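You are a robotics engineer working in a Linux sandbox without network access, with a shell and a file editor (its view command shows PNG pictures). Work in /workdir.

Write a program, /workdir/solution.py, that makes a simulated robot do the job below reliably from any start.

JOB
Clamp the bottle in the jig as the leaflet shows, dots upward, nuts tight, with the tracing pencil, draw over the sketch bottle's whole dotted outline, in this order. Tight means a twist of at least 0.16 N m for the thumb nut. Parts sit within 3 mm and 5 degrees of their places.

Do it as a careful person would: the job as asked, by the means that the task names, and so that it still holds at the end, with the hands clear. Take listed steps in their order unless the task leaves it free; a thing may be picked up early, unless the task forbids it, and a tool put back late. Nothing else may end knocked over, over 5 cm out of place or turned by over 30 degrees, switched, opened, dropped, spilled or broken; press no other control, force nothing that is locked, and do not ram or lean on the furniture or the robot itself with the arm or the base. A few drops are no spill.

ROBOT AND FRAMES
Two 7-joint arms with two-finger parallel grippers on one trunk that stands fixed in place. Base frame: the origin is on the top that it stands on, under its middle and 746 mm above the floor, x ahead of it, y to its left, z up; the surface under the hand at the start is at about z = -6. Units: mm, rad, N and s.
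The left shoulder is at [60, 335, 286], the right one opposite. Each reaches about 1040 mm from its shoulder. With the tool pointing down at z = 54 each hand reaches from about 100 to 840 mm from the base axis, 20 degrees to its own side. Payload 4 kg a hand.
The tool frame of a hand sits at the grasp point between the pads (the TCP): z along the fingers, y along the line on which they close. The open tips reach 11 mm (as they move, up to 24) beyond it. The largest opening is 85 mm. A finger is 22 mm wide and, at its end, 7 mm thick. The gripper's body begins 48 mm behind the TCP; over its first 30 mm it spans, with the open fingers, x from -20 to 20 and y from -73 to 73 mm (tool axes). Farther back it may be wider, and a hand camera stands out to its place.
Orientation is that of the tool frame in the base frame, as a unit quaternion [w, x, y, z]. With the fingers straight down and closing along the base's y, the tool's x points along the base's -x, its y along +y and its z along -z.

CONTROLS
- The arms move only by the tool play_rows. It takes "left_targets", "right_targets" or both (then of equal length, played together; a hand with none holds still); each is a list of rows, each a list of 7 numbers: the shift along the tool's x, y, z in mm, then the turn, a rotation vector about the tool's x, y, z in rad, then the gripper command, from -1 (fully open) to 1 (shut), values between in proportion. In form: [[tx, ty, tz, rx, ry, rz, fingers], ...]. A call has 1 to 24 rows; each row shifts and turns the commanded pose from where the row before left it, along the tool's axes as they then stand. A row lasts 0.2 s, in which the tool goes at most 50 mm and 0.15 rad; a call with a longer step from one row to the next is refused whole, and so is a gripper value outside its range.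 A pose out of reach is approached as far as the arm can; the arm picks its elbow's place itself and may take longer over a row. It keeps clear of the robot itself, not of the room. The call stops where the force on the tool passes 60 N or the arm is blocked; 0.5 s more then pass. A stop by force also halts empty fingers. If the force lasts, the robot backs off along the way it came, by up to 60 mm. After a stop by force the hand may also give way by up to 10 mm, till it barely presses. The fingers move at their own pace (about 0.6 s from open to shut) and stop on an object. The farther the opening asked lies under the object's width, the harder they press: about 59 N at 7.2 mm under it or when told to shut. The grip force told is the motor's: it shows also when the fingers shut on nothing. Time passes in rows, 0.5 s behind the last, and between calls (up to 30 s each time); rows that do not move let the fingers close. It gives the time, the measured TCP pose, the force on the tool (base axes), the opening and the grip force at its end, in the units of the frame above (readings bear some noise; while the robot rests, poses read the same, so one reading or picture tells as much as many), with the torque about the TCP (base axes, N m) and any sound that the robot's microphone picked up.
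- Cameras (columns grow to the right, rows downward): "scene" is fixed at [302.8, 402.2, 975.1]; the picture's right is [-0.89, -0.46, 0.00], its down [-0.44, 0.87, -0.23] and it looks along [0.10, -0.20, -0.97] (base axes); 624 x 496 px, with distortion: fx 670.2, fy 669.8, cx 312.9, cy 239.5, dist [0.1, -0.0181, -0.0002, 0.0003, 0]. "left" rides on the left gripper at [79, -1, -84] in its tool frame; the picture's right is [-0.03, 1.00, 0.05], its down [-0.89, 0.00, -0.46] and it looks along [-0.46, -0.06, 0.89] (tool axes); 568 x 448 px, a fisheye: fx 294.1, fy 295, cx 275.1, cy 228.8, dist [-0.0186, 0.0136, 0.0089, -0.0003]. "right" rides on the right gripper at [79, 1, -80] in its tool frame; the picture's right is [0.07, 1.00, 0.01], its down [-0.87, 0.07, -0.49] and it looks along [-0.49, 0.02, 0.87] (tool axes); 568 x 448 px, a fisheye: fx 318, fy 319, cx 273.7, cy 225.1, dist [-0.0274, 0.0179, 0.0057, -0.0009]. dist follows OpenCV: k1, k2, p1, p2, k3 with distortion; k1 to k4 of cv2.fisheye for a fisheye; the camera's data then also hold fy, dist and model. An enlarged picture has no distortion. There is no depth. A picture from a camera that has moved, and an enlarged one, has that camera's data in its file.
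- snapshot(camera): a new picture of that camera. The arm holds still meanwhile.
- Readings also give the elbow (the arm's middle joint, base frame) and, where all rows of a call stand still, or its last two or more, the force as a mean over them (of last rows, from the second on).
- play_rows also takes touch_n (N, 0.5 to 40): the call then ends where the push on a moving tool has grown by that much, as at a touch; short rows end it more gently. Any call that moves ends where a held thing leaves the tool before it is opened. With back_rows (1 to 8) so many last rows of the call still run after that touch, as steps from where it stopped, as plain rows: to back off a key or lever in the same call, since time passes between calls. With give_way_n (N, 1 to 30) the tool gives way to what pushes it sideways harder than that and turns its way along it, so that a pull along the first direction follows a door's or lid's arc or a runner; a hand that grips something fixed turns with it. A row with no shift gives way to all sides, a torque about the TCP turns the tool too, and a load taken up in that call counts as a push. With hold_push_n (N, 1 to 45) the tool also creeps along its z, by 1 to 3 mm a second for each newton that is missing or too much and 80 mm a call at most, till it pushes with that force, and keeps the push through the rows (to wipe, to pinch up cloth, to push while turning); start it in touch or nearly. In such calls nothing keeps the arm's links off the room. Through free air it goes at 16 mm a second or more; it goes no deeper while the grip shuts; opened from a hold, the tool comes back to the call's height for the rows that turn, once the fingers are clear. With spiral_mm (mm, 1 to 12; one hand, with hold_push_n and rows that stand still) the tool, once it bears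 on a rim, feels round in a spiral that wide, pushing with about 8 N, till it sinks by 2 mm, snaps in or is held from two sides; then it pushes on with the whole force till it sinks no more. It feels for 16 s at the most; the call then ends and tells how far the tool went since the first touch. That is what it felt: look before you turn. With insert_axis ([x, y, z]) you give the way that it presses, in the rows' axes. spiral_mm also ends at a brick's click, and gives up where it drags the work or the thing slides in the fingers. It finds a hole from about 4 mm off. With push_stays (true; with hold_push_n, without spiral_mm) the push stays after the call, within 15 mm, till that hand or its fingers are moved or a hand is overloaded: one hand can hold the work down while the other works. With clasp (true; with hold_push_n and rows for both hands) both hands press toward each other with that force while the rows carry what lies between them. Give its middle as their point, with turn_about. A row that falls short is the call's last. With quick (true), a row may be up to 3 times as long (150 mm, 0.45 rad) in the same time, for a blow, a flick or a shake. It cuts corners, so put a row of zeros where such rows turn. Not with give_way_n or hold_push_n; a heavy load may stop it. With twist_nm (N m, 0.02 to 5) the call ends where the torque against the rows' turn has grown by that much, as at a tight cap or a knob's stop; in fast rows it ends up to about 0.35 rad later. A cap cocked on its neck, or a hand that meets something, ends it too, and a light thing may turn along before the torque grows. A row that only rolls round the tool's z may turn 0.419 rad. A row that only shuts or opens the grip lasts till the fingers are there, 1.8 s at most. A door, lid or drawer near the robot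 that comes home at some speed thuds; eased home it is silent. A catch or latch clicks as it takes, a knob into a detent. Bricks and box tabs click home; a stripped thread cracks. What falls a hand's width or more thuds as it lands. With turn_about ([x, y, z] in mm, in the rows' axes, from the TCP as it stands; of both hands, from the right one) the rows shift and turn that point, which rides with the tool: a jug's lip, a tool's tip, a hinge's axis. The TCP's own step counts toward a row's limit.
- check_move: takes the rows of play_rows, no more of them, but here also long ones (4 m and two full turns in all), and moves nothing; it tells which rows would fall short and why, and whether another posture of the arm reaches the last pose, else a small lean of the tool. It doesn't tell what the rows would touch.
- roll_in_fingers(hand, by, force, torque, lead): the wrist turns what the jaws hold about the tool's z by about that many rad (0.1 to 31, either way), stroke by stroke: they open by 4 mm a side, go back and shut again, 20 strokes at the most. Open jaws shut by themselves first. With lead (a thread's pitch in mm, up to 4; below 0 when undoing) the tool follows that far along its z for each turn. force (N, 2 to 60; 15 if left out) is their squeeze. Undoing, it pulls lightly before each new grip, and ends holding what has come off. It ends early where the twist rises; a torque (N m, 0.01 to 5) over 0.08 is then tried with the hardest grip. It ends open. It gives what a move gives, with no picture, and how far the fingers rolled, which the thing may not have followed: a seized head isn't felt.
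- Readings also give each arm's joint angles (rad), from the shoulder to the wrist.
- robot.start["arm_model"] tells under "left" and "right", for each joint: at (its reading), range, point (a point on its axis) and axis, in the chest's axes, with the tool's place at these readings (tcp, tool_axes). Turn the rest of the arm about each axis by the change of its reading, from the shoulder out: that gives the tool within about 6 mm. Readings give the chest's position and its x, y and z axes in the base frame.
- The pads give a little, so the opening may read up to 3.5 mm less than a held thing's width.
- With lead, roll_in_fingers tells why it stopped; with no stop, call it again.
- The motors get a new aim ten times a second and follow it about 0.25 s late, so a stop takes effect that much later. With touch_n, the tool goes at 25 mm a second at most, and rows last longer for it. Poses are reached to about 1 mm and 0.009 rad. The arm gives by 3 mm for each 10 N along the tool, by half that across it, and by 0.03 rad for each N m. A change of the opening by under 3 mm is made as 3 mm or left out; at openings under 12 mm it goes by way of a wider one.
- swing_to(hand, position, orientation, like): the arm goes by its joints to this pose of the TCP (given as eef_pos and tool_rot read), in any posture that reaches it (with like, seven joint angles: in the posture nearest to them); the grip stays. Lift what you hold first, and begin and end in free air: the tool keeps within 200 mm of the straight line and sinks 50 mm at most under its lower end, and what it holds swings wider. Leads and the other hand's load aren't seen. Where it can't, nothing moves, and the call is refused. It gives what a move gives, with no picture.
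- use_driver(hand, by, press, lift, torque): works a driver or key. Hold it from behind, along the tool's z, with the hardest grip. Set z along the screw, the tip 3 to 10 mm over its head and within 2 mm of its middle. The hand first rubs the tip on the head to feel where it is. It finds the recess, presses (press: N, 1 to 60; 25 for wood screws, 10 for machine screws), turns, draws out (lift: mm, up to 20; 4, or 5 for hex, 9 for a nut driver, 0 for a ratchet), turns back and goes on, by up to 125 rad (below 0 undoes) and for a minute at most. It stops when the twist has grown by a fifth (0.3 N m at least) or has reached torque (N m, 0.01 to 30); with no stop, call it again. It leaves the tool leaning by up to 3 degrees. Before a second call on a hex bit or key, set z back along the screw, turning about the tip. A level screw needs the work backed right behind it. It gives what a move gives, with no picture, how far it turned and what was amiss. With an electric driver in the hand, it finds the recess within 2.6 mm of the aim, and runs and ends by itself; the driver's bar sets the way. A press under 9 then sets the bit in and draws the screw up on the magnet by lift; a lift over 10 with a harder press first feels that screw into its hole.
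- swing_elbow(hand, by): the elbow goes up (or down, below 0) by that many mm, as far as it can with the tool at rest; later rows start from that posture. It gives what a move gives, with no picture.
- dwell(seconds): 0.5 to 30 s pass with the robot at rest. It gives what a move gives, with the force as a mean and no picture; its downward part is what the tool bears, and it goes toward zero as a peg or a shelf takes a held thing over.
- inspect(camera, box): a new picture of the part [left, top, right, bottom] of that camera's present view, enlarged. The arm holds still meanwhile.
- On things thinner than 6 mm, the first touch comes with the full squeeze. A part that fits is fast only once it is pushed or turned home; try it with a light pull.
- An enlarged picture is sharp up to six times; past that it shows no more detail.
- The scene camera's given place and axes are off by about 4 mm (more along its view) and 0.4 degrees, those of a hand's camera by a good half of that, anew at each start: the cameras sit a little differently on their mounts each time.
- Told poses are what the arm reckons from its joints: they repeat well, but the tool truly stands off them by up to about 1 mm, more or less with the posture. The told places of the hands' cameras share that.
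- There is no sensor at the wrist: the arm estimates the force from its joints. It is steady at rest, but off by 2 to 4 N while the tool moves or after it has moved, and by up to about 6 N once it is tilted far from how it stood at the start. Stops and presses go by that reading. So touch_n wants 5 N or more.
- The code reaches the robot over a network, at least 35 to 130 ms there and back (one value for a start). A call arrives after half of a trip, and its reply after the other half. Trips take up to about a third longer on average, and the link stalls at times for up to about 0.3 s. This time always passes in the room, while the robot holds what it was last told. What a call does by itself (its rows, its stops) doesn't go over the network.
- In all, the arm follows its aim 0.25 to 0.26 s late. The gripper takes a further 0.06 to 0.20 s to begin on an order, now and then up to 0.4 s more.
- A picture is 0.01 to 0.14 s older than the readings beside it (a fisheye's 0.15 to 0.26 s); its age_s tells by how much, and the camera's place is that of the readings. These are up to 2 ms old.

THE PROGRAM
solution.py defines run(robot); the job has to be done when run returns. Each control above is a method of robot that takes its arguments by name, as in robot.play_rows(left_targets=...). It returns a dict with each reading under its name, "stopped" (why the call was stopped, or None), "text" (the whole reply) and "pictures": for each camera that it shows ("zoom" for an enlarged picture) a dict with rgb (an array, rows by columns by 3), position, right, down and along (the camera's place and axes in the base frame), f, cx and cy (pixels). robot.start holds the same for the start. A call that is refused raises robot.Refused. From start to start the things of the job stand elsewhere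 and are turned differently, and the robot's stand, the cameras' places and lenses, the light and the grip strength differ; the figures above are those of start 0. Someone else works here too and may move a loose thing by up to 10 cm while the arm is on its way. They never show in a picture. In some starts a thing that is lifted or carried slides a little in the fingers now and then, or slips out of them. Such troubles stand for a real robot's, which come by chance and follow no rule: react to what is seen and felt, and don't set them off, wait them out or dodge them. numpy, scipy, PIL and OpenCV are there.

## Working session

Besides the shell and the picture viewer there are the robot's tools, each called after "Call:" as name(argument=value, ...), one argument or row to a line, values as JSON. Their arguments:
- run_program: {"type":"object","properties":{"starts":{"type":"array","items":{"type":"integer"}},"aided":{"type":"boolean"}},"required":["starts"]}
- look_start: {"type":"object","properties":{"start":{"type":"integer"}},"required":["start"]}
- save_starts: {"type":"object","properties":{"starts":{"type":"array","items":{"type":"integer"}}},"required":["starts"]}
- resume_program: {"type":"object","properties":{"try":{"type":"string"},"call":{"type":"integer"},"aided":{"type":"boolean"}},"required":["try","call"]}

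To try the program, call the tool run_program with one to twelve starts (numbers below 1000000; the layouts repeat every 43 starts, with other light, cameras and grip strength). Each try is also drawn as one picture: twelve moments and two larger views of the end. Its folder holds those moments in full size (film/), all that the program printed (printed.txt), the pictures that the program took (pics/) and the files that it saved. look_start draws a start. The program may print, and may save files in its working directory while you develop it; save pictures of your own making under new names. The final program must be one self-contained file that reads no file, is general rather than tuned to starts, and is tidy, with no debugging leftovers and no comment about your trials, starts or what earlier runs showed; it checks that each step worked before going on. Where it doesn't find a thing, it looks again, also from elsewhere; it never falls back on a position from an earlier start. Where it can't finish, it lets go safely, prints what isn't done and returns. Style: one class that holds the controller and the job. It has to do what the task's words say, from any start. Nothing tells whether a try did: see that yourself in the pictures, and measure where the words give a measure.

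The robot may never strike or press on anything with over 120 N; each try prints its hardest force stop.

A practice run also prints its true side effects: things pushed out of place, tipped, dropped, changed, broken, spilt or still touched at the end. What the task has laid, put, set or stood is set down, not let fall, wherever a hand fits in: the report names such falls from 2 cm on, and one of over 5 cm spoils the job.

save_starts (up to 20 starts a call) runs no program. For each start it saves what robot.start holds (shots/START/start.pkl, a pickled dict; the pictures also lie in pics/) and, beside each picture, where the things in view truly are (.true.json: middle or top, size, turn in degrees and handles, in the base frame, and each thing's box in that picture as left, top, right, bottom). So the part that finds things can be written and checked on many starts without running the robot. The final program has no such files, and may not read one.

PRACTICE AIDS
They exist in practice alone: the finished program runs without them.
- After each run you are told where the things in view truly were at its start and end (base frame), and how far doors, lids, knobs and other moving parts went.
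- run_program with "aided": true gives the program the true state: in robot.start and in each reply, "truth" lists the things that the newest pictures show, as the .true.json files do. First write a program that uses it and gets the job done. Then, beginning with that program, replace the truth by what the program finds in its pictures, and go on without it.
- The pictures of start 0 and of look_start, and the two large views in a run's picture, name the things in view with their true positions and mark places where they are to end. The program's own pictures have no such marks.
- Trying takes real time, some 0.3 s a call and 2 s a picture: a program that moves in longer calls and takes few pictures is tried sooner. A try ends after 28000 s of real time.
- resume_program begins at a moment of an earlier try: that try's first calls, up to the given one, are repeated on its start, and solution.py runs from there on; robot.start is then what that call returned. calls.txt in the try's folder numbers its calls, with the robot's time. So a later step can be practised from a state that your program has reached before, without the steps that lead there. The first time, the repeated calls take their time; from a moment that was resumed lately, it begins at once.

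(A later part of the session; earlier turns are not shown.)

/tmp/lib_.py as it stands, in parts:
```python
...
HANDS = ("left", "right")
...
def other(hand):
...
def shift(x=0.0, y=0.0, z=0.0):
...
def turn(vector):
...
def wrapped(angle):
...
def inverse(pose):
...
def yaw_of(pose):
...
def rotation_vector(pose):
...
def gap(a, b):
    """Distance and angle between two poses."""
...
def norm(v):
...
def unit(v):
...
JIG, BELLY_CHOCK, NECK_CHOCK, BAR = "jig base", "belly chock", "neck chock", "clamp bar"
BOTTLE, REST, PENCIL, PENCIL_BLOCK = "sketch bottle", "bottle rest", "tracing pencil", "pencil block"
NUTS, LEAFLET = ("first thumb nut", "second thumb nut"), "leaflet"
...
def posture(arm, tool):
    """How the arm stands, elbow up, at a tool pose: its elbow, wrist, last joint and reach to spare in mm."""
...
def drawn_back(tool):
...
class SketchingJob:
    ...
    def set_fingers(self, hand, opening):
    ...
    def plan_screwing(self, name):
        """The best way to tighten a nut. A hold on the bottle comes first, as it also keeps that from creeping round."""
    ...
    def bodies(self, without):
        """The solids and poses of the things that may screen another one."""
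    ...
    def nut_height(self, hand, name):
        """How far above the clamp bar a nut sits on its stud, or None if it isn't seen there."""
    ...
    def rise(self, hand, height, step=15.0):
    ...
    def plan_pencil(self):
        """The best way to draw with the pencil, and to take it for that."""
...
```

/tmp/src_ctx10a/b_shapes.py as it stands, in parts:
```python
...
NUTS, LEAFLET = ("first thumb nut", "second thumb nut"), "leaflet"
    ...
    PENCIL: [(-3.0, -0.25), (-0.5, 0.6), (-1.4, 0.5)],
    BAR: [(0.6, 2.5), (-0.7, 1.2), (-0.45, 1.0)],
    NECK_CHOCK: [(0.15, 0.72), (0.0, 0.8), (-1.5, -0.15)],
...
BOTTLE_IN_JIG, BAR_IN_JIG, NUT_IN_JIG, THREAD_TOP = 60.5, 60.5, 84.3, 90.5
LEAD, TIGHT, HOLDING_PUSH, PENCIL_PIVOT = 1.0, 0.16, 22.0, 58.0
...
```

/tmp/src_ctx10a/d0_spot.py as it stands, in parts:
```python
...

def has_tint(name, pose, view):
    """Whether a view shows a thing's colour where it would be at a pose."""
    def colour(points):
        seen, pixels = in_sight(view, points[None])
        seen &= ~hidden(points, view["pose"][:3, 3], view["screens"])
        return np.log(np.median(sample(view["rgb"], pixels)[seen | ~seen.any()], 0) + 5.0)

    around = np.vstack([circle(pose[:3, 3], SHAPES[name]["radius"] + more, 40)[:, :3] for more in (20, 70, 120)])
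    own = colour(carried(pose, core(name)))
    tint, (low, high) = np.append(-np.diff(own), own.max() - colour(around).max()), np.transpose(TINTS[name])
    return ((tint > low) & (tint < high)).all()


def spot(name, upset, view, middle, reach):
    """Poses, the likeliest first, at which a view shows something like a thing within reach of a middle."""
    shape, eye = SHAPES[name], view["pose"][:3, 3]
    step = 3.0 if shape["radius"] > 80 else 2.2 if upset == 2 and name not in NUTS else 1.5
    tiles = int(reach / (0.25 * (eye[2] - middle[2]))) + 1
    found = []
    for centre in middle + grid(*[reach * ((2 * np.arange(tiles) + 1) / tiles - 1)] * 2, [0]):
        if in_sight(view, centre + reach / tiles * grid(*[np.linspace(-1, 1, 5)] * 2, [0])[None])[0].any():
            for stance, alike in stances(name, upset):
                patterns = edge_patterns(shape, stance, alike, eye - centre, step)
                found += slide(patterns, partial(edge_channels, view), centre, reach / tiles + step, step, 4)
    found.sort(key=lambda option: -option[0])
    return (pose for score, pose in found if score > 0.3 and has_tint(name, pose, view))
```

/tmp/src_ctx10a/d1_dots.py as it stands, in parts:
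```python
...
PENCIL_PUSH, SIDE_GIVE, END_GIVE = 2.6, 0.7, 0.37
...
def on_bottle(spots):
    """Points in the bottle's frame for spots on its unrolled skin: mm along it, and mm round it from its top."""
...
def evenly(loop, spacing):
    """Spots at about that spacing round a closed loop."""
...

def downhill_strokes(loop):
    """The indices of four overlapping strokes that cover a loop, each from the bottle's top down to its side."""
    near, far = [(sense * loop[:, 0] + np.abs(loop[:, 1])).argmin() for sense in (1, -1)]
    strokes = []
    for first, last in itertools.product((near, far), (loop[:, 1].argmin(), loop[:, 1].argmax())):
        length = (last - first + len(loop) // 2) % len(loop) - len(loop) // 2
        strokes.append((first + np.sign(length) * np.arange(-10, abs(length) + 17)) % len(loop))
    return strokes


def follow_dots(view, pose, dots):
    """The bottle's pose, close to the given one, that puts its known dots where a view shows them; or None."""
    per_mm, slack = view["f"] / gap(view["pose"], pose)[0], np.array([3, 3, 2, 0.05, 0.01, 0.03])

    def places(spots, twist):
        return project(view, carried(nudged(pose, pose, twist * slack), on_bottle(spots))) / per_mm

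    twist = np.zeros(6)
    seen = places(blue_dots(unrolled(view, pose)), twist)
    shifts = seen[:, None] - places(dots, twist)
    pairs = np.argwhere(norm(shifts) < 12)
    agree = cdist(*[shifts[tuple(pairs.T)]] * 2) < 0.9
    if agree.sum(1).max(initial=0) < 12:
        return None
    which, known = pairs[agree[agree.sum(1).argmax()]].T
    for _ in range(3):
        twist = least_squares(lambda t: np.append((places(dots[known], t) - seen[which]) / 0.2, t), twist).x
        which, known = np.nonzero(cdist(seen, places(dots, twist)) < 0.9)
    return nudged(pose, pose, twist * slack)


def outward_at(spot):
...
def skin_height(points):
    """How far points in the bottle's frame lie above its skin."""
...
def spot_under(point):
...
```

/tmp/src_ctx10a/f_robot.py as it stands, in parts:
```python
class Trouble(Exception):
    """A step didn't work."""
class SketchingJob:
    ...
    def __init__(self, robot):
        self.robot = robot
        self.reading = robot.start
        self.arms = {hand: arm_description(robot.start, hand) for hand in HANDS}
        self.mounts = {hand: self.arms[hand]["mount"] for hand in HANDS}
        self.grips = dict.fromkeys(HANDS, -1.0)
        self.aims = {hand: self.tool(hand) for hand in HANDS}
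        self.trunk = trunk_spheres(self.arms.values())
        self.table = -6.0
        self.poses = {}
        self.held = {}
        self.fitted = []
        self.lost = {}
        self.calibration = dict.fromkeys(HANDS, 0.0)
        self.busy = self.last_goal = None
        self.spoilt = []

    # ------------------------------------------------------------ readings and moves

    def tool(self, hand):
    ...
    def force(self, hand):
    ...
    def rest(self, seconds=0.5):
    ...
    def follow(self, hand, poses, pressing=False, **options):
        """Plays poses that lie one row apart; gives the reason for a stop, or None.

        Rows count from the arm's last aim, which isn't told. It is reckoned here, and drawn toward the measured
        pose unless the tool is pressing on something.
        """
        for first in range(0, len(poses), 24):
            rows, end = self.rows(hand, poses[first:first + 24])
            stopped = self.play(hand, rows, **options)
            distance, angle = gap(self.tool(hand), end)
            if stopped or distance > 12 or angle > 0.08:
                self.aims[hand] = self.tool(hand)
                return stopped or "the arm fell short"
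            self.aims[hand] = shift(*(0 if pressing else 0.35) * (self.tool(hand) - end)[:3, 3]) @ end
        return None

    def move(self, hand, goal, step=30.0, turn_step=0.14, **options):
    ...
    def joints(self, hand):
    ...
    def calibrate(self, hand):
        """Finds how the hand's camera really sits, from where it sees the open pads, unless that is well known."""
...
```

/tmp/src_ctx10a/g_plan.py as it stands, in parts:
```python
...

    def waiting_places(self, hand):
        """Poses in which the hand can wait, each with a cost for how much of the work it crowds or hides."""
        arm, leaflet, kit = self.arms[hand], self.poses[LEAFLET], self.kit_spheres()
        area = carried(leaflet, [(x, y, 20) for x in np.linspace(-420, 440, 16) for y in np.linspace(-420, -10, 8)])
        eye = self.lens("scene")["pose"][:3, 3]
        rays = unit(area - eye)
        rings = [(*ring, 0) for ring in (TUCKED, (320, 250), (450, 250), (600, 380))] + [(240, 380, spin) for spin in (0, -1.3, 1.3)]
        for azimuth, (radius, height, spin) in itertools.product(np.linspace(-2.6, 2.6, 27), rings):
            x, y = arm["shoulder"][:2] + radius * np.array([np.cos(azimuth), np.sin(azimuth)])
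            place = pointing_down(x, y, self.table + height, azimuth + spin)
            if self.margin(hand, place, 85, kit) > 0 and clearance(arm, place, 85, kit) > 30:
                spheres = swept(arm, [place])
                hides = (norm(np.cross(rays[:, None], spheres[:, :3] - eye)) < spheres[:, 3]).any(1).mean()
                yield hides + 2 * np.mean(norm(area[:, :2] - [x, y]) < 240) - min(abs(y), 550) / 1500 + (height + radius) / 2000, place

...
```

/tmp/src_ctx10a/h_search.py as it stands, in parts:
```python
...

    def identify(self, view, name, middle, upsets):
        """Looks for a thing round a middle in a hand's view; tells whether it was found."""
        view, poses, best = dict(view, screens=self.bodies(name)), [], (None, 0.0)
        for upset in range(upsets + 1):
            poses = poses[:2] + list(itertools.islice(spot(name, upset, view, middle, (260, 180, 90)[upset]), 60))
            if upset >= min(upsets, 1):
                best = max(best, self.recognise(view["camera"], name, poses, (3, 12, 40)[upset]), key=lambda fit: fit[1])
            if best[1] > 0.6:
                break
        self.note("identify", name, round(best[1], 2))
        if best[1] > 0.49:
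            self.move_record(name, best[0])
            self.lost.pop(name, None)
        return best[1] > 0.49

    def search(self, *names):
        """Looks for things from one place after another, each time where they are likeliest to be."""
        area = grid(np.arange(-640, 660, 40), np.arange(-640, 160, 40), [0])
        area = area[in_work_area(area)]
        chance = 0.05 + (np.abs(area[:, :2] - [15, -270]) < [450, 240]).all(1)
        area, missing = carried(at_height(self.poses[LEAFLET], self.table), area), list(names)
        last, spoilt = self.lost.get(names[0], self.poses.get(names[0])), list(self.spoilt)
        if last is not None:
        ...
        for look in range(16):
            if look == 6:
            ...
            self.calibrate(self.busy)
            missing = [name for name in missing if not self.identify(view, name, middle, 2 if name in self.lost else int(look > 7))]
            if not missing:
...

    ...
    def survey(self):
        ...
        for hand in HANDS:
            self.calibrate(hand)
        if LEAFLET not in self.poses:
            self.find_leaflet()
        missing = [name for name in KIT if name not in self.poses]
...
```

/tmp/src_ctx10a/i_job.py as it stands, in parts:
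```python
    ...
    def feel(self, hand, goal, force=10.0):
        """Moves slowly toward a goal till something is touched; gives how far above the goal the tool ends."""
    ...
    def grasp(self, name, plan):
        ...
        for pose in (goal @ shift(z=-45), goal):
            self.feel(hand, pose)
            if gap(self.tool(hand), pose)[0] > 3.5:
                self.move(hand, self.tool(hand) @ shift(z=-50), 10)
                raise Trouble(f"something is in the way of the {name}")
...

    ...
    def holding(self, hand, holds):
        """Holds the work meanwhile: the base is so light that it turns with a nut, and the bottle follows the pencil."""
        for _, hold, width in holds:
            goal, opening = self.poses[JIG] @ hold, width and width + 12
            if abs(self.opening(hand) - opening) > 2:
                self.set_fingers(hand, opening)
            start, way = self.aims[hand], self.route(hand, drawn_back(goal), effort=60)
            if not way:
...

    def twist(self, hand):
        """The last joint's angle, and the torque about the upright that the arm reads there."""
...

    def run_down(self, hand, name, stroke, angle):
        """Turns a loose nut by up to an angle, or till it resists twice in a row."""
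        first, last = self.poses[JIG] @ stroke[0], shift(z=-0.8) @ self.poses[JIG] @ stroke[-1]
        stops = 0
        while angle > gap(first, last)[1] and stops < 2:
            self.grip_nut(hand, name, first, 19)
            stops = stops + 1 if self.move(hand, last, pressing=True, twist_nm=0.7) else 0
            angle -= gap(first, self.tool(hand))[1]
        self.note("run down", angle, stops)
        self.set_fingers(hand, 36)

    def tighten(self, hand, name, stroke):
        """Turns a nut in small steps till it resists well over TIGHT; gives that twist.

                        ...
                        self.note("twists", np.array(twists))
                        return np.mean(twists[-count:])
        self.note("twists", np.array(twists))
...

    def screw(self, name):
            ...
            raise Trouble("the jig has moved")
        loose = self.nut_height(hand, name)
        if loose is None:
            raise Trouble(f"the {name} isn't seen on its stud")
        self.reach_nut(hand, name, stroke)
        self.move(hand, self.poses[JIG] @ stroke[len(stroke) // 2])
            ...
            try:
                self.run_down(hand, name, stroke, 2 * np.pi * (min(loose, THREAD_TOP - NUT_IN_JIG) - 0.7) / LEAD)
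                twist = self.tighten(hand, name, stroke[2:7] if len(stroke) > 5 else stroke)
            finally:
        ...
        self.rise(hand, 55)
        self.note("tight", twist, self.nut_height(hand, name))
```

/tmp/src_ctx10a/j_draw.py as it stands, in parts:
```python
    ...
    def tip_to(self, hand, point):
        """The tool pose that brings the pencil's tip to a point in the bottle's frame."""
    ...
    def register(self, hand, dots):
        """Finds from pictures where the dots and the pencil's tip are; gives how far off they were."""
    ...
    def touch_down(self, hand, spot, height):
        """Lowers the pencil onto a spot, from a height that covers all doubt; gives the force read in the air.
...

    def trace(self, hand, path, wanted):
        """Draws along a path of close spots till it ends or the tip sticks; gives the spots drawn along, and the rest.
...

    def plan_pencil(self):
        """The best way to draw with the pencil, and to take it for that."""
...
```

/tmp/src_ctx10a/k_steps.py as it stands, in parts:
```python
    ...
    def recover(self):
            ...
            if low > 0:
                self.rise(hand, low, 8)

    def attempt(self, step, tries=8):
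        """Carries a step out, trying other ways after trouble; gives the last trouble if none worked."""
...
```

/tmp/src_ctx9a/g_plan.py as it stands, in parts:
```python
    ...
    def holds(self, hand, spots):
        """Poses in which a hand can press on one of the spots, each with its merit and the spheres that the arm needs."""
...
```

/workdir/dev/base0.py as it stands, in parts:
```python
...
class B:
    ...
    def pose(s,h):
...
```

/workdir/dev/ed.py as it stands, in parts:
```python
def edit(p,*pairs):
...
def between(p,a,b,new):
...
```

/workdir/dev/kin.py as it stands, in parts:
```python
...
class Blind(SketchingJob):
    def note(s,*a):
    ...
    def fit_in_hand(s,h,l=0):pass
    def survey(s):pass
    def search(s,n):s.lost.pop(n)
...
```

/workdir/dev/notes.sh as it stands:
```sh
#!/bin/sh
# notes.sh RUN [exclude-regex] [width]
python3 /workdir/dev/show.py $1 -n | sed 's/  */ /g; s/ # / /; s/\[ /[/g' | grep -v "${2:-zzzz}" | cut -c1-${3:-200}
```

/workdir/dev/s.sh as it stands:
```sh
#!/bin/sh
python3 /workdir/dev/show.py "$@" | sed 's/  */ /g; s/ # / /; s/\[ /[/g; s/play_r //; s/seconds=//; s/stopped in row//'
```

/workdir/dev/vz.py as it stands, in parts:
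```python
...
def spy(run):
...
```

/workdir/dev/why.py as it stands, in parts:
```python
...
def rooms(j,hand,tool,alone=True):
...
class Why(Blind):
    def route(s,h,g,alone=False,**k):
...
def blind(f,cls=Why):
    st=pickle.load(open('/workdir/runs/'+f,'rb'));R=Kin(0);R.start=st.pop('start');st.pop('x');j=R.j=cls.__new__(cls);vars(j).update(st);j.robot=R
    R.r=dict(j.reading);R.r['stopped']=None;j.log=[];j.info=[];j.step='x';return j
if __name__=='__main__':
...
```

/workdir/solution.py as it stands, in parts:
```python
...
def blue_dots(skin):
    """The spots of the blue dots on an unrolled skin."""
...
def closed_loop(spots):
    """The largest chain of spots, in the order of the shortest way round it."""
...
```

```bash
cd /workdir/dev && export OMP_NUM_THREADS=1 && cat > /tmp/e1.py <<'E'
import sys;sys.path.insert(0,'/workdir/dev')
from ed import *
between('src/d1_dots.py','def downhill_strokes','def follow_dots','''def downhill_strokes(loop, longest=80):
    """The indices, rising or falling, of short strokes that cover a loop, each of which runs down the bottle's side."""
    depth = ndimage.gaussian_filter1d(np.abs(loop[:, 1]), 8, mode="wrap")
    senses = np.where(np.roll(depth, -1) > depth, 1, -1)
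    turns = np.flatnonzero(senses != np.roll(senses, 1))
    return [part for first, last in zip(turns, [*turns[1:], turns[0] + len(loop)])
            for part in np.array_split(np.arange(first, last + 1)[::senses[first]], (last - first) // longest + 1)]


''')
between('src/j_draw.py','    def trace(self','    def plan_pencil','''    def trace(self, hand, path):
        """Draws along a path of close spots till it ends or the tip sticks; gives the spots on which the tip has rested.

        The arm is springy and the tip drags behind its aim, so each step pulls the tip toward a spot a little ahead.
        """
        bottle, idle = self.poses[BOTTLE], self.touch_down(hand, path[0], 2.0)
        axis = (inverse(bottle) @ self.aims[hand] @ self.held[hand][1])[:3, 2]
        give = SIDE_GIVE * np.eye(3) + (END_GIVE - SIDE_GIVE) * np.outer(axis, axis)
        push, drag, felt, left, marks = 0.8 * PENCIL_PUSH, 0.6 * PENCIL_PUSH, [PENCIL_PUSH], [np.inf] * 4, []
        while True:
            tip = self.tip(hand)
            marks += [spot_under(tip)] if np.mean(felt[-2:]) > 0.7 else []
            path = path[norm(path[:30] - spot_under(tip)).argmin():]
            left.append(len(path))
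            if len(path) <= 9 or left[-5] - len(path) < 4 or felt[-1] > 15 or norm(tip - on_bottle(path[0])) > 3:
                break
            outward = outward_at(path[8])
            goal = on_bottle(path[8]) + skin_height(tip) * outward
            onward = unit(goal - tip)
            if self.move(hand, self.tip_to(hand, goal + give @ (drag * onward - push * outward)), 1.2, pressing=True):
                break
            felt.append((self.force(hand) - idle) @ bottle[:3, :3] @ outward)
            push = np.clip(push + 0.35 * np.clip(PENCIL_PUSH - felt[-1], -3, 3), 0, 9)
            drag = np.clip(drag + 0.4 * (goal - self.tip(hand)) @ onward / SIDE_GIVE, 0, 6)
        self.note("trace", len(path), skin_height(tip).round(1), np.round(felt, 1), norm(np.diff(marks, axis=0)).round(1))
        self.move(hand, self.tip_to(hand, self.tip(hand) + 5 * outward_at(path[0])))
        self.rise(hand, 12)
        return marks

    def trace_outline(self, hand, dots):
        """Goes over the outline, once the bottle lies still, and again wherever the marks are sparse.

        A stroke counts only if neither the pencil nor the bottle has shifted meanwhile. On the bottle's sides the
        round tip bears with its inner flank, so the strokes are spread a little.
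        """
        loop = evenly(dots * [1, 1.025], 0.25)
        self.register(hand, dots)
        self.touch_down(hand, loop[loop[:, 0].argmin()], 6)
        self.rise(hand, 16)
        for _ in range(6):
            if self.register(hand, dots) < 0.6:
                break
            self.rest(12)
        rounds = [(0.6, 1), (0.6, 1), (1.5, 1), (1.5, -1), (1.7, -1), (1.7, 1), (2.0, -1)]
        for (within, sense), stroke in itertools.product(rounds, downhill_strokes(loop)):
            stroke, step = stroke[::sense], sense * np.sign(stroke[1] - stroke[0])
            due = stroke[cdist(loop[stroke % len(loop)], self.marks).min(1, initial=np.inf) > within]
            if len(due):
                marks = self.trace(hand, loop[np.arange(due[0] - 4 * step, due[-1] + 11 * step, step) % len(loop)])
                if self.register(hand, dots) < 1.6:
                    self.marks = np.vstack([self.marks, marks])
                self.note("marks", within, sense, len(due), cdist(marks, loop).min(1).max().round(1), (cdist(loop, self.marks).min(1, initial=9) > 1.5).sum())
        if cdist(loop, self.marks).min(1, initial=np.inf).max() > 2.0:
            raise Trouble("a part of the outline isn't drawn over")

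''')
edit('src/f_robot.py',("        self.spoilt = []\n","        self.spoilt = []\n        self.marks = np.zeros((0, 2))\n"))
# unwind
edit('src/g_plan.py',('''    def waiting_places(self''','''    def unwind(self, hand):
        """Rolls a wrist back from the end of its range, where it would keep the elbow from coming up."""
        arm, roll = self.arms[hand], self.joints(hand)[6]
        excess = abs(roll + wrapped(posture(arm, self.tool(hand))["roll"] - roll)) - arm["limits"][6] + 0.1
        if excess > 0:
            self.move(hand, self.aims[hand] @ turn(-(excess + 0.1) * arm["roll_sense"] * np.sign(roll) * Z), touch_n=15)

    def waiting_places(self'''))
edit('src/h_search.py',('''            self.calibrate(hand)
        if LEAFLET not in self.poses:''','''            self.calibrate(hand)
            self.unwind(hand)
        if LEAFLET not in self.poses:'''))
edit('src/k_steps.py',('''                self.rise(hand, low, 8)
''','''                self.rise(hand, low, 8)
            self.unwind(hand)
'''))
E
python3 /tmp/e1.py && ./s.sh 040_start301 253 267 | cut -c1-150; ./s.sh 040_start342 319 327 -j | cut -c1-220; ./s.sh 040_start311 56 70 | cut -c1-150
```

```text
253 sight first thumb nut 1.0 [0.12 0.87 0. ] [-0. 0. -0.]
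254 dwell l 0.7 t322.4 [518.1,287.1,111.1] F[1.3,-0.8,-1.3] o43.9/0
255 sight first thumb nut 1.0 [-0.01 -0.02 -0. ] [-0. 0. -0.]
256 l touch_n=10.0 t325.4 [519.0,288.3,66.3] F[2.2,-1.4,0.7] o43.9/0
257 l touch_n=10.0 t328.4 [518.3,288.2,21.4] F[1.2,0.2,-0.5] o43.9/0
258 l t329.2 [518.4,288.6,21.6] F[1.2,0.3,-0.5] o43.9/0
259 dwell l 0.5 t330.2 [518.4,288.6,21.6] F[1.1,0.1,-0.6] o43.9/0
260 l t331.0 [519.4,289.5,23.8] F[2.4,-1.4,-0.8] o43.9/0
261 l t331.8 [518.4,287.7,21.4] F[2.4,-0.8,-0.4] o43.9/0
262 dwell l 0.5 t332.9 [518.5,287.7,21.6] F[2.6,-0.8,-0.2] o43.9/0
263 l t334.5 [518.5,287.7,21.6] F[2.5,-0.7,-0.4] o0.0/45
264 dwell l 0.5 t335.6 [518.5,287.7,21.6] F[2.5,-0.5,-0.3] o0.0/45
265 l t336.8 [518.5,287.7,21.6] F[2.4,-0.7,-0.3] o44.5/0
266 l t338.3 [518.8,287.4,81.4] F[0.8,0.3,0.8] o44.5/0
266 TROUBLE the fingers missed the first thumb nut
267 dwell l 0.5 t339.4 [518.7,287.5,81.1] F[0.8,0.2,0.6] o44.5/0
267 saved trouble1.pkl
319 r t424.5 [231.9,241.4,107.7] F[-0.3,-0.2,-0.7] o43.6/0 q[1.13,0.89,-0.32,1.18,0.28,1.12,-1.44]
320 dwell r 0.7 t425.9 [232.1,241.5,107.9] F[-0.3,-0.2,-0.4] o43.6/0 q[1.13,0.89,-0.32,1.18,0.28,1.12,-1.44]
321 sight first thumb nut 0.96 [0.45 -0.67 0. ] [-0. -0. -0.]
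322 dwell r 0.7 t427.4 [232.1,241.5,107.8] F[-0.6,-0.3,-0.6] o43.6/0 q[1.13,0.89,-0.32,1.18,0.28,1.12,-1.44]
323 sight first thumb nut 0.96 [0.02 0.01 -0. ] [-0. -0. -0.]
324 r touch_n=10.0 t431.4 [234.0,241.0,63.3] F[0.5,-1.1,-0.1] o43.6/0 q[1.13,0.94,-0.30,1.22,0.29,1.02,-1.45]
325 r t433.0 [231.5,241.7,113.0] F[1.2,-1.0,-0.3] o43.6/0 q[1.14,0.88,-0.31,1.17,0.28,1.14,-1.42]
325 TROUBLE something is in the way of the first thumb nut
326 dwell r 0.5 t434.1 [231.5,241.7,113.0] F[0.9,-0.9,-0.5] o43.6/0 q[1.14,0.88,-0.31,1.17,0.28,1.14,-1.42]
326 saved trouble1.pkl
327 dwell r 1.5 t436.3 [231.5,241.6,113.0] F[0.8,-1.0,-0.4] o43.6/0 q[1.14,0.88,-0.31,1.17,0.28,1.14,-1.42]
56 dwell l 0.5 t68.2 [200.4,233.8,442.0] F[1.8,0.5,0.7] o85.2/0
56 saved fit.pkl
56 plan belly chock 14.0 right 20
57 r t70.0 [399.0,-232.2,220.1] F[0.3,-1.6,0.5] o44.9/0
58 l t85.6 [174.1,85.4,308.3] F[0.7,1.4,1.8] o85.2/0
59 swing_ l by=41.343421295389135 t86.5 [174.4,85.6,308.6] F[0.6,1.4,1.8] o85.2/0 {'left hand out of reach, approached as far as the arm can': 'row 1'
60 l t87.9 [114.6,14.4,241.4] F[2.9,1.3,1.0] o85.2/0
61 swing_ l by=47.00461390154612 t89.0 [114.7,14.4,241.5] F[2.5,1.2,1.2] o85.2/0 {'left hand out of reach, approached as far as the arm can': 'row 1'}
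61 TROUBLE there is no clear way for the right hand
62 dwell l 0.5 t90.1 [114.8,14.4,241.4] F[2.5,1.2,1.2] o85.2/0
62 saved trouble1.pkl
63 dwell l 1.5 t92.2 [114.8,14.4,241.4] F[2.5,1.3,1.2] o85.2/0
63 STEP fitting the belly chock 92
63 plan belly chock 9.012584679763094 right 20
64 r t93.1 [399.0,-232.2,220.0] F[0.4,-1.3,0.3] o44.4/0
65 l t109.4 [202.2,162.4,376.2] F[1.9,0.7,0.3] o85.2/0
66 swing_ l by=44.494239090823385 t110.3 [202.3,162.2,375.8] F[1.8,0.6,0.3] o85.2/0 {'left hand out of reach, approached as far as the arm can': 'row 
67 l t111.7 [200.2,234.2,441.7] F[1.3,1.7,-0.1] o85.2/0
68 swing_ l by=42.97651432477494 t112.6 [200.0,234.0,441.6] F[0.7,1.3,-0.1] o85.2/0 {'left hand out of reach, approached as far as the arm can': 'row 
68 TROUBLE there is no clear way for the right hand
69 dwell l 0.5 t113.7 [200.0,234.0,441.6] F[0.7,1.3,-0.2] o85.2/0
69 saved trouble2.pkl
70 dwell l 1.5 t115.8 [200.0,234.0,441.6] F[0.7,1.3,0.0] o85.2/0
70 STEP fitting the belly chock 116
70 plan belly chock -5.165175588764083 left 9
```

```bash
cd /workdir && diff -rq src /tmp/src_ctx10a; grep -n "def unwind\|self.marks\|def downhill_strokes\|self.unwind" src/*.py; cd dev; export OMP_NUM_THREADS=1; ./s.sh 040_start301 267 290 | cut -c1-150 | grep -v dwell | head -24; cat ../runs/040_start301/printed.txt | tail -5; ls ../runs/040_start301 | head -30
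```

```text
Files src/d1_dots.py and /tmp/src_ctx10a/d1_dots.py differ
Files src/f_robot.py and /tmp/src_ctx10a/f_robot.py differ
Files src/g_plan.py and /tmp/src_ctx10a/g_plan.py differ
Files src/h_search.py and /tmp/src_ctx10a/h_search.py differ
Files src/j_draw.py and /tmp/src_ctx10a/j_draw.py differ
Files src/k_steps.py and /tmp/src_ctx10a/k_steps.py differ
src/d1_dots.py:79:def downhill_strokes(loop, longest=80):
src/f_robot.py:26:        self.marks = np.zeros((0, 2))
src/g_plan.py:112:    def unwind(self, hand):
src/h_search.py:103:            self.unwind(hand)
src/j_draw.py:176:            due = stroke[cdist(loop[stroke % len(loop)], self.marks).min(1, initial=np.inf) > within]
src/j_draw.py:180:                    self.marks = np.vstack([self.marks, marks])
src/j_draw.py:181:                self.note("marks", within, sense, len(due), cdist(marks, loop).min(1).max().round(1), (cdist(loop, self.marks).min(1, initial=9) > 1.5).sum())
src/j_draw.py:182:        if cdist(loop, self.marks).min(1, initial=np.inf).max() > 2.0:
src/k_steps.py:14:            self.unwind(hand)
267 saved trouble1.pkl
269 l t343.6 [519.1,287.6,143.4] F[1.2,-0.7,-1.5] o44.5/0
269 STEP fitting the first thumb nut 344
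269 plan first thumb nut 23.331317810544704 left 20
270 l t344.7 [519.1,287.5,143.0] F[0.8,-0.8,-1.5] o44.5/0
271 l t346.9 [519.0,287.0,173.0] F[1.5,-1.8,-1.8] o44.5/0
272 l t348.9 [518.9,287.5,141.6] F[0.5,-0.7,-0.6] o44.5/0
273 l t349.7 [518.9,287.6,112.0] F[1.3,-1.0,0.2] o44.5/0
275 sight first thumb nut 0.0 [2.51 -4.42 -0. ] [0. 0. -0.]
276 l t353.1 [520.5,282.2,253.2] F[1.9,-1.8,-0.6] o44.5/0
277 l t354.3 [520.9,280.1,285.7] F[1.7,-2.5,0.4] o44.5/0
279 look left [517.51 276.83 -6.97] pics/317_left.png
280 try first thumb nut 0.94 136 [577.77 336.83 -6.97] [-0. 0. 1.] pics/318_zoom.png
280 identify first thumb nut 0.76
280 plan first thumb nut 27.831317810544704 left 20
281 l t356.7 [521.0,280.2,285.5] F[1.7,-2.4,0.5] o44.5/0
282 l t358.8 [539.2,297.2,250.2] F[0.7,-1.5,0.7] o44.5/0
283 l t360.7 [560.8,317.6,208.7] F[1.1,-2.8,-0.8] o44.5/0
284 l t362.7 [578.6,336.7,141.9] F[1.0,-2.1,0.4] o44.5/0
285 l t363.6 [577.2,336.1,109.8] F[-0.4,0.5,-0.8] o44.5/0
287 sight first thumb nut 1.0 [-0.02 -0.2 0. ] [-0. 0. -0.]
289 sight first thumb nut 1.0 [0.01 0.03 0. ] [-0. 0. -0.]
290 l touch_n=10.0 t369.3 [576.8,337.1,65.2] F[0.4,-1.1,0.4] o44.5/0
The bottle is clamped, its outline is traced and the pencil is back in its block.
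calls.txt
end.pkl
film
film.png
fit.pkl
pics
printed.txt
skin1.png
skin2.png
skin3.png
skin4.png
solution.py
spy.jsonl
tig.pkl
tra.pkl
trouble1.pkl
```

```bash
cd /workdir/dev && export OMP_NUM_THREADS=1 && python3 - <<'E'
import json,glob,numpy as np
for d in sorted(glob.glob('/workdir/runs/040_*')):
    L=[json.loads(l) for l in open(d+'/spy.jsonl')]
    N=[e for e in L if 'note' in e]
    if not N: print(L[0].keys(), L[1].keys()); break
    out=[];last=None
    for e in N:
        a=e['note']
        if a[0]=='nut':last=a
        if a[0]=='run down':out.append('| h%.1f left %.1f stops %d'%(last[2][2]-84.3,a[1],a[2]))
        if a[0]=='twists':out.append('n%d'%len(a[1]))
        if a[0]=='tight':out.append('T%.2f h%s'%(a[1],a[2] and round(a[2],1)))
    print(d[-3:],*out)
E
```

```text
301
303
304
309
311
314
319
320
322
337
339
342
```

```bash
cd /workdir/dev && export OMP_NUM_THREADS=1 && cat spy.py | head -40; for s in 301 304 309 311 314 319 320 322 337 339 342; do echo $s $(./notes.sh 040_start$s zzz 3000 | awk '/ run down /{printf "| left %.1f st %d ",$4,$5} / twists /{printf "n%d ",NF-2} / tight /{printf "T%.2f h%.1f ",$3,$4}'); done
```

```text
import json,time,os,glob,numpy as np
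class Spy:
    """dev-only proxy: logs every call, its reply and the picture file it made"""
    def __init__(s,robot):
        s._r=robot;s.start=robot.start;s.Refused=robot.Refused;s._f=open('spy.jsonl','w');s._n=0;s._t=time.time();s.truth=robot.start.get('truth')
        s._log('start',{},robot.start)
    def _log(s,name,kw,r):
        d={k:v for k,v in r.items() if k not in('pictures',)}
        if 'left_eef_pos' in d:d.pop('text',None)
        if r.get('truth'):s.truth=r['truth']
        if r.get('pictures'):
            fs=sorted(glob.glob('pics/*.png'),key=lambda f:int(f[5:].split('_')[0]))
            if fs:
                d['file']=fs[-1]
                for p in r['pictures'].values():p['file']=fs[-1]
        s._f.write(json.dumps({'n':s._n,'real':round(time.time()-s._t,1),'call':name,'kw':kw,'r':d},default=lambda o:o.tolist() if hasattr(o,'tolist') else str(o))+'\n');s._f.flush()
    def note(s,*a):
        s._f.write(json.dumps({'n':s._n,'note':' '.join(str(x) for x in a)})+'\n');s._f.flush()
    def __getattr__(s,name):
        f=getattr(s._r,name)
        def g(**kw):
            s._n+=1
            try:r=f(**kw)
            except s._r.Refused as e:
                s._log(name,kw,{'refused':str(e)});raise
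            s._log(name,kw,r);return r
        return g
301 | left 0.6 st 0 n33 T0.30 h0.8 | left 0.9 st 0 n33 T0.30 h0.3
304 | left 1.0 st 0 n33 T0.45 h-2.5 | left 1.0 st 0 n33 T0.37 h0.4
309 | left 0.9 st 0 n33 T0.22 h-0.6 | left 2.1 st 0 n33 T0.36 h-2.1
311 | left 1.0 st 0 n33 T0.40 h2.7 | left 1.0 st 0 n33 T0.29 h0.0
314 | left 2.0 st 0 n33 T0.38 h-1.5 | left 1.0 st 0 n33 T0.34 h0.0
319 | left 1.7 st 0 n33 T0.35 h0.4 | left 0.1 st 0 n33 T0.50 h-3.7
320 | left 0.3 st 0 n33 T0.37 h3.6 | left 0.0 st 0 n33 T0.42 h3.1
322 | left 0.9 st 0 n33 T0.34 h-0.5 | left 0.9 st 0 n33 T0.33 h-0.0
337 | left 1.5 st 0 n33 T0.30 h-1.9 | left 1.0 st 0 n33 T0.37 h0.5
339 | left 1.0 st 0 n33 T0.34 h0.0 | left 0.9 st 0 n33 T0.33 h0.5
342 | left 1.0 st 0 n33 T0.34 h-1.0 | left 1.0 st 0 n33 T0.44 h0.5
```

```bash
cd /workdir/dev && export OMP_NUM_THREADS=1 && python3 - <<'E'
import json,glob,re
for d in sorted(glob.glob('/workdir/runs/040_*')):
    out=[]
    for l in open(d+'/spy.jsonl'):
        e=json.loads(l)
        if e.get('note','').startswith('run down'):left=float(e['note'].split()[2])
        if e.get('note','').startswith('nut '):h=float(e['note'].replace(']','').split()[-1])-84.3
        if e.get('note','').startswith('twists'):
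            n=len(re.findall(r'-?\d+\.\d*',e['note']));out.append('%.1f(n%d)'%(6.283*(min(h,6.2)-.7)-left+n*.1,n))
    print(d[-3:],*out)
E
cat > /tmp/e2.py <<'E'
import sys;sys.path.insert(0,'/workdir/dev')
from ed import *
edit('src/i_job.py',
('''            self.feel(hand, pose)
            if gap(self.tool(hand), pose)[0] > 3.5:
''','''            if self.move(hand, pose, 4, touch_n=10) and gap(self.tool(hand), pose)[0] > 3.5:
'''),
('''    def run_down(self, hand, name, stroke, angle):
        """Turns a loose nut by up to an angle, or till it resists twice in a row."""
''','''    def run_down(self, hand, name, stroke):
        """Turns a loose nut down most of its thread, or till it resists twice in a row."""
'''),
('while angle > gap(first, last)[1] and stops < 2:','while self.free_turn[name] > gap(first, last)[1] and stops < 2:'),
('''            angle -= gap(first, self.tool(hand))[1]
        self.note("run down", angle, stops)''','''            self.free_turn[name] -= gap(first, self.tool(hand))[1]
        self.note("run down", self.free_turn[name], stops)'''),
('''        loose = self.nut_height(hand, name)
        if loose is None:
            raise Trouble(f"the {name} isn't seen on its stud")
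''',''),
('self.run_down(hand, name, stroke, 2 * np.pi * (min(loose, THREAD_TOP - NUT_IN_JIG) - 0.7) / LEAD)','self.run_down(hand, name, stroke)'),
('twist = self.tighten(','self.tighten('),
('''        self.note("tight", twist, self.nut_height(hand, name))''','''        if self.free_turn[name] > 2 * np.pi and (self.nut_height(hand, name) or 0) > 4:
            raise Trouble(f"the {name} binds before it is down")'''),
('till it resists well over TIGHT; gives that twist.','till it resists well over TIGHT.'),
('''                        return np.mean(twists[-count:])''','''                        self.note("tight", np.mean(twists[-count:]))
                        return'''),
)
edit('src/f_robot.py',
("        self.marks = np.zeros((0, 2))\n","        self.free_turn = dict.fromkeys(NUTS, 2 * np.pi * (THREAD_TOP - NUT_IN_JIG - 0.7) / LEAD)\n        self.marks = np.zeros((0, 2))\n"),
('''            self.aims[hand] = shift(*(0 if pressing else 0.35) * (self.tool(hand) - end)[:3, 3]) @ end
''','''            lag = inverse(end) @ self.tool(hand)
            drawn = shift(*0.35 * lag[:3, 3]) @ turn(unit(rotation_vector(lag)) * max(angle - 0.012, 0))
            self.aims[hand] = end if pressing else end @ drawn
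'''))
edit('src/b_shapes.py',('BAR: [(0.6, 2.5)','BAR: [(0.5, 2.5)'))
edit('src/d0_spot.py',
('''def has_tint(name, pose, view):
    """Whether a view shows a thing's colour where it would be at a pose."""''','''def has_tint(name, pose, view, slack):
    """Whether a view shows a thing's colour, give or take some slack, where it would be at a pose."""'''),
('((tint > low) & (tint < high)).all()','((tint > low - slack) & (tint < high + slack)).all()'),
('def spot(name, upset, view, middle, reach):','def spot(name, upset, view, middle, reach, slack=0.0):'),
('has_tint(name, pose, view))','has_tint(name, pose, view, slack))'))
edit('src/h_search.py',
('''    def identify(self, view, name, middle, upsets):
        """Looks for a thing round a middle in a hand's view; tells whether it was found."""
        view, poses, best = dict(view, screens=self.bodies(name)), [], (None, 0.0)
''','''    def identify(self, view, name, middle, misses):
        """Looks for a thing round a middle in a hand's view, the more openly the more looks have missed it."""
        view, poses, best = dict(view, screens=self.bodies(name)), [], (None, 0.0)
        upsets, slack = 2 if name in self.lost else int(misses > 7), 0.04 * max(0, misses - 3)
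'''),
('(260, 180, 90)[upset]), 60))','(260, 180, 90)[upset], slack), 60))'),
('not self.identify(view, name, middle, 2 if name in self.lost else int(look > 7))]','not self.identify(view, name, middle, look)]'))
E
python3 /tmp/e2.py && ./build.sh dev/x_job.py; grep -n "def lib" -A8 vz.py
```

```text
301 38.0(n44) 38.3(n47)
303
304 37.9(n44) 38.4(n48)
309 38.6(n50) 38.9(n125)
311 38.1(n46) 38.3(n47)
314 38.7(n75) 38.8(n76)
319 38.1(n93) 38.3(n47)
320 37.7(n42) 38.2(n94)
322 37.9(n43) 38.0(n44)
337 38.0(n140) 38.3(n47)
339 38.0(n44) 38.5(n48)
342 37.8(n42) 38.2(n46)
3:def lib(*names):
4-    g={};t=''.join(open(f).read() for f in sorted(glob.glob('/workdir/src/*.py')) if not names or os.path.basename(f)[0] in names)
5-    f=f'/tmp/lib_{"".join(names)}.py';open(f,'w').write(t);exec(compile(t,f,'exec'),g)
6-    return g
7-def load(f,G):
8-    if not os.path.exists(f):
9-        r,n=f.split(':');f=glob.glob(f'/workdir/runs/{r}_*/pics/{int(n):03d}_*.png')[0]
10-    v=json.load(open(f[:-4]+'.json'));v['rgb']=np.array(Image.open(f).convert('RGB'));v['pose']=G['told_camera_pose'](v);v['screens']=[];v['file']=f
11-    return v
```

```bash
cd /workdir/dev && export OMP_NUM_THREADS=1 && sed -i "s/j.log=\[\];j.info=\[\];j.step='x';return j/j.log=[];j.info=[];j.step='x';vars(j).setdefault('marks',np.zeros((0,2)));vars(j).setdefault('free_turn',dict.fromkeys(NUTS,34.6));return j/" why.py && cat > /tmp/t2.py <<'E'
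import sys;sys.path.insert(0,'/workdir/dev')
from why import *
j=blind('040_start322/trouble1.pkl')
print('jig',j.poses[JIG][:3,3],np.degrees(yaw_of(j.poses[JIG])),[j.tool(h)[:3,3] for h in HANDS],j.held.keys())
p=j.plan_pencil();h=other(p['hand']);print(p['merit'],len(p['holds']))
for m,hold,w in p['holds'][:6]:
    g=drawn_back(j.poses[JIG]@hold);j.set_fingers(h,w and w+12);t=time.time()
    print(round(m,1),w,rooms(j,h,j.aims[h],False),rooms(j,h,g,False),[bool(j.route(h,g,effort=e)) for e in(60,300)],round(time.time()-t))
j=blind('040_start309/trouble1.pkl')
print('jig',j.poses[JIG][:3,3],np.degrees(yaw_of(j.poses[JIG])),[j.tool(h)[:3,3] for h in HANDS],j.held.keys())
p=j.plan_screwing(NUTS[0]);h=other(p['hand']);print(p['merit'],len(p['holds']),h)
for m,hold,w in p['holds'][:6]:
    g=drawn_back(j.poses[JIG]@hold);j.set_fingers(h,w and w+12);t=time.time()
    print(round(m,1),w,rooms(j,h,j.aims[h],False),rooms(j,h,g,False),[bool(j.route(h,g,effort=e)) for e in(60,300)],round(time.time()-t))
E
python3 /tmp/t2.py
```

```text
jig [203.22 -16.36  -5.65] 106.40199711381148 [array([208.7, -27. , 169.2]), array([-128.7, -587.9,  245.8])] dict_keys(['left'])
-11.908248878979009 2
-25.4 52.0 [  42.   80.   91.  142. 1744. 1517.] [  22.   80.  557.    0. 2263. 1421.] [False, False] 0
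-37.3 52.0 [  42.   80.   91.  142. 1744. 1517.] [   5.   80.  602.   36. 1625.  174.] [False, False] 10
jig [ 379.04 -269.83   -3.74] -132.99856585386536 [array([-80.9, 523.7, 377.1]), array([ 450.8, -246.7,  108.1])] dict_keys([])
15.149999999999999 7 left
-6.8 0 [  42.   80.   96.  407. 1539.  888.] [  42.   80.  220.   46. 2112. 1372.] [False, True] 4
-9.9 0 [  42.   80.   96.  407. 1539.  888.] [  13.   80.  292.   22. 2425.  688.] [False, True] 3
-9.9 0 [  42.   80.   96.  407. 1539.  888.] [  13.   80.  292.   22. 2425.  796.] [False, True] 8
-13.2 0 [  42.   80.   96.  407. 1539.  888.] [  42.   80.  225.   59. 1211.  771.] [False, True] 4
-13.2 0 [  42.   80.   96.  407. 1539.  888.] [  37.   80.  338.   69. 1760.  971.] [False, True] 5
-14.8 0 [  42.   80.   96.  407. 1539.  888.] [   7.   80.  292.   11. 2453. 1460.] [False, True] 7
```

```bash
cd /workdir/dev && export OMP_NUM_THREADS=1 && grep -c "effort=60" ../src/i_job.py; cat > /tmp/e3.py <<'E'
import sys;sys.path.insert(0,'/workdir/dev')
from ed import *
edit('src/i_job.py',
('        for _, hold, width in holds:\n            goal, opening','        for effort, (_, hold, width) in [*itertools.product([60], holds), *itertools.product([400], holds[:6])]:\n            goal, opening'),
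('drawn_back(goal), effort=60)','drawn_back(goal), effort=effort)'))
E
python3 /tmp/e3.py
cat > build.sh <<'E'
#!/bin/sh
# build.sh [experiment.py]: library + experiment, or the plain program without the notes
cd /workdir
if [ -n "$1" ]; then cat $(ls src/*.py | grep -v z_run) dev/exp_head.py "$1" > solution.py; else cat src/*.py | grep -vE '^ *self\.(note|keep_skin)\(' > solution.py; fi
python3 -m py_compile solution.py && rm -rf __pycache__
E
./build.sh && grep -nE 'note\(|keep_skin|"file"' ../solution.py; python3 -m pyflakes ../solution.py 2>&1 | head; wc -l ../solution.py; awk 'length>140' ../solution.py | wc -l
cat > /tmp/t3.py <<'E'
import sys;sys.path.insert(0,'/workdir/dev')
from offplan import *
import glob
for f in sorted(glob.glob('/workdir/runs/040_*/skin1.png')):
    skin=cv2.imread(f)[...,::-1].astype(np.float32)/200
    d=closed_loop(blue_dots(skin));d=d-[0,d[:,1].mean()];loop=evenly(d*[1,1.025],.25);S=downhill_strokes(loop)
    print(f[-13:-10],len(d),len(loop),len(set(np.concatenate(S)%len(loop))),[len(s)*int(s[1]-s[0]) for s in S])
E
python3 /tmp/t3.py; timeout 400 python3 kin.py 0 1 2 6 29 21 20
```

```text
1
python3.13: No module named pyflakes
2382 ../solution.py
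0
301 44 613 613 [-60, -60, 61, 60, -74, 35, -41, -40, 80, -36, 74]
304 44 612 612 [36, -80, 80, -35, 73, -61, -61, 60, 60, -74]
309 44 612 612 [-60, -60, 61, 60, -73, 35, -41, -40, 80, -36, 74]
311 44 612 612 [-60, -60, 61, 61, -73, 34, -41, -40, 41, 40, -35, 74]
314 44 612 612 [-60, -60, 61, 61, -72, 36, -80, 41, 40, -35, 74]
319 44 615 615 [-61, -60, 61, 60, -74, 35, -41, -40, 41, 40, -36, 74]
320 44 614 614 [-60, -60, 61, 61, -74, 35, -41, -40, 80, -36, 74]
322 44 613 613 [-60, -60, 61, 61, -73, 35, -41, -40, 80, -36, 74]
337 44 612 612 [-60, -60, 61, 61, -73, 34, -41, -40, 41, 40, -35, 74]
339 44 612 612 [36, -80, 41, 40, -35, 72, -61, -61, 60, 60, -74]
342 44 612 612 [-60, -60, 61, 61, -72, 36, -80, 80, -36, 74]
1/0 sim 756 cpu 29 r23/9/B r23/9/B r-1 worst -6 REACH(fitti the belly chock roll)*2
2/0 sim 828 cpu 31 l-2/5/P r23/9/B r-7 worst -8 
6/0 sim 761 cpu 34 r26/9/B r20/9/B l16 worst (-10, 'tracing the ', 'arm', 'attempt>draw>trace_outline>move') 
29/0 sim 730 cpu 54 r18/9/B r21/9/B l-43 PRESS worst (-13, 'tracing the ', 'arm', 'attempt>draw>trace_outline>move') REACH(fitti the belly chock roll)*2 [tracicing the outline: r way for the right hand]*2
21/0 sim 859 cpu 59 r23/9/B r23/9/B l3 r-11 worst (-9, 'tracing the ', 'arm', 'attempt>draw>trace_outline>move') [tracicing the outline: work can't be held still]
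20/0 sim 788 cpu 49 l24/9/B l23/9/B l11 worst -4 
```

```bash
cd /workdir/dev && sed -i 's/def downhill_strokes(loop, longest=80)/def downhill_strokes(loop, longest=90)/' ../src/d1_dots.py && sed -i 's/    def survey(s):pass/    def survey(s):[s.unwind(h) for h in HANDS]/' kin.py && ./build.sh dev/x_job.py; ls ../runs | tail -2
```

```text
040_start339
040_start342
```

```bash
cd /workdir && ls runs | tail -2 && tail -3 solution.py && grep -c "longest=90" solution.py
```

```text
040_start339
040_start342
    try:j.run()
    except Exception:r=traceback.format_exc();robot.note('CRASH',r);print('CRASH',r[-100:])
    j.late=1;save_state(j,'end.pkl')
1
```

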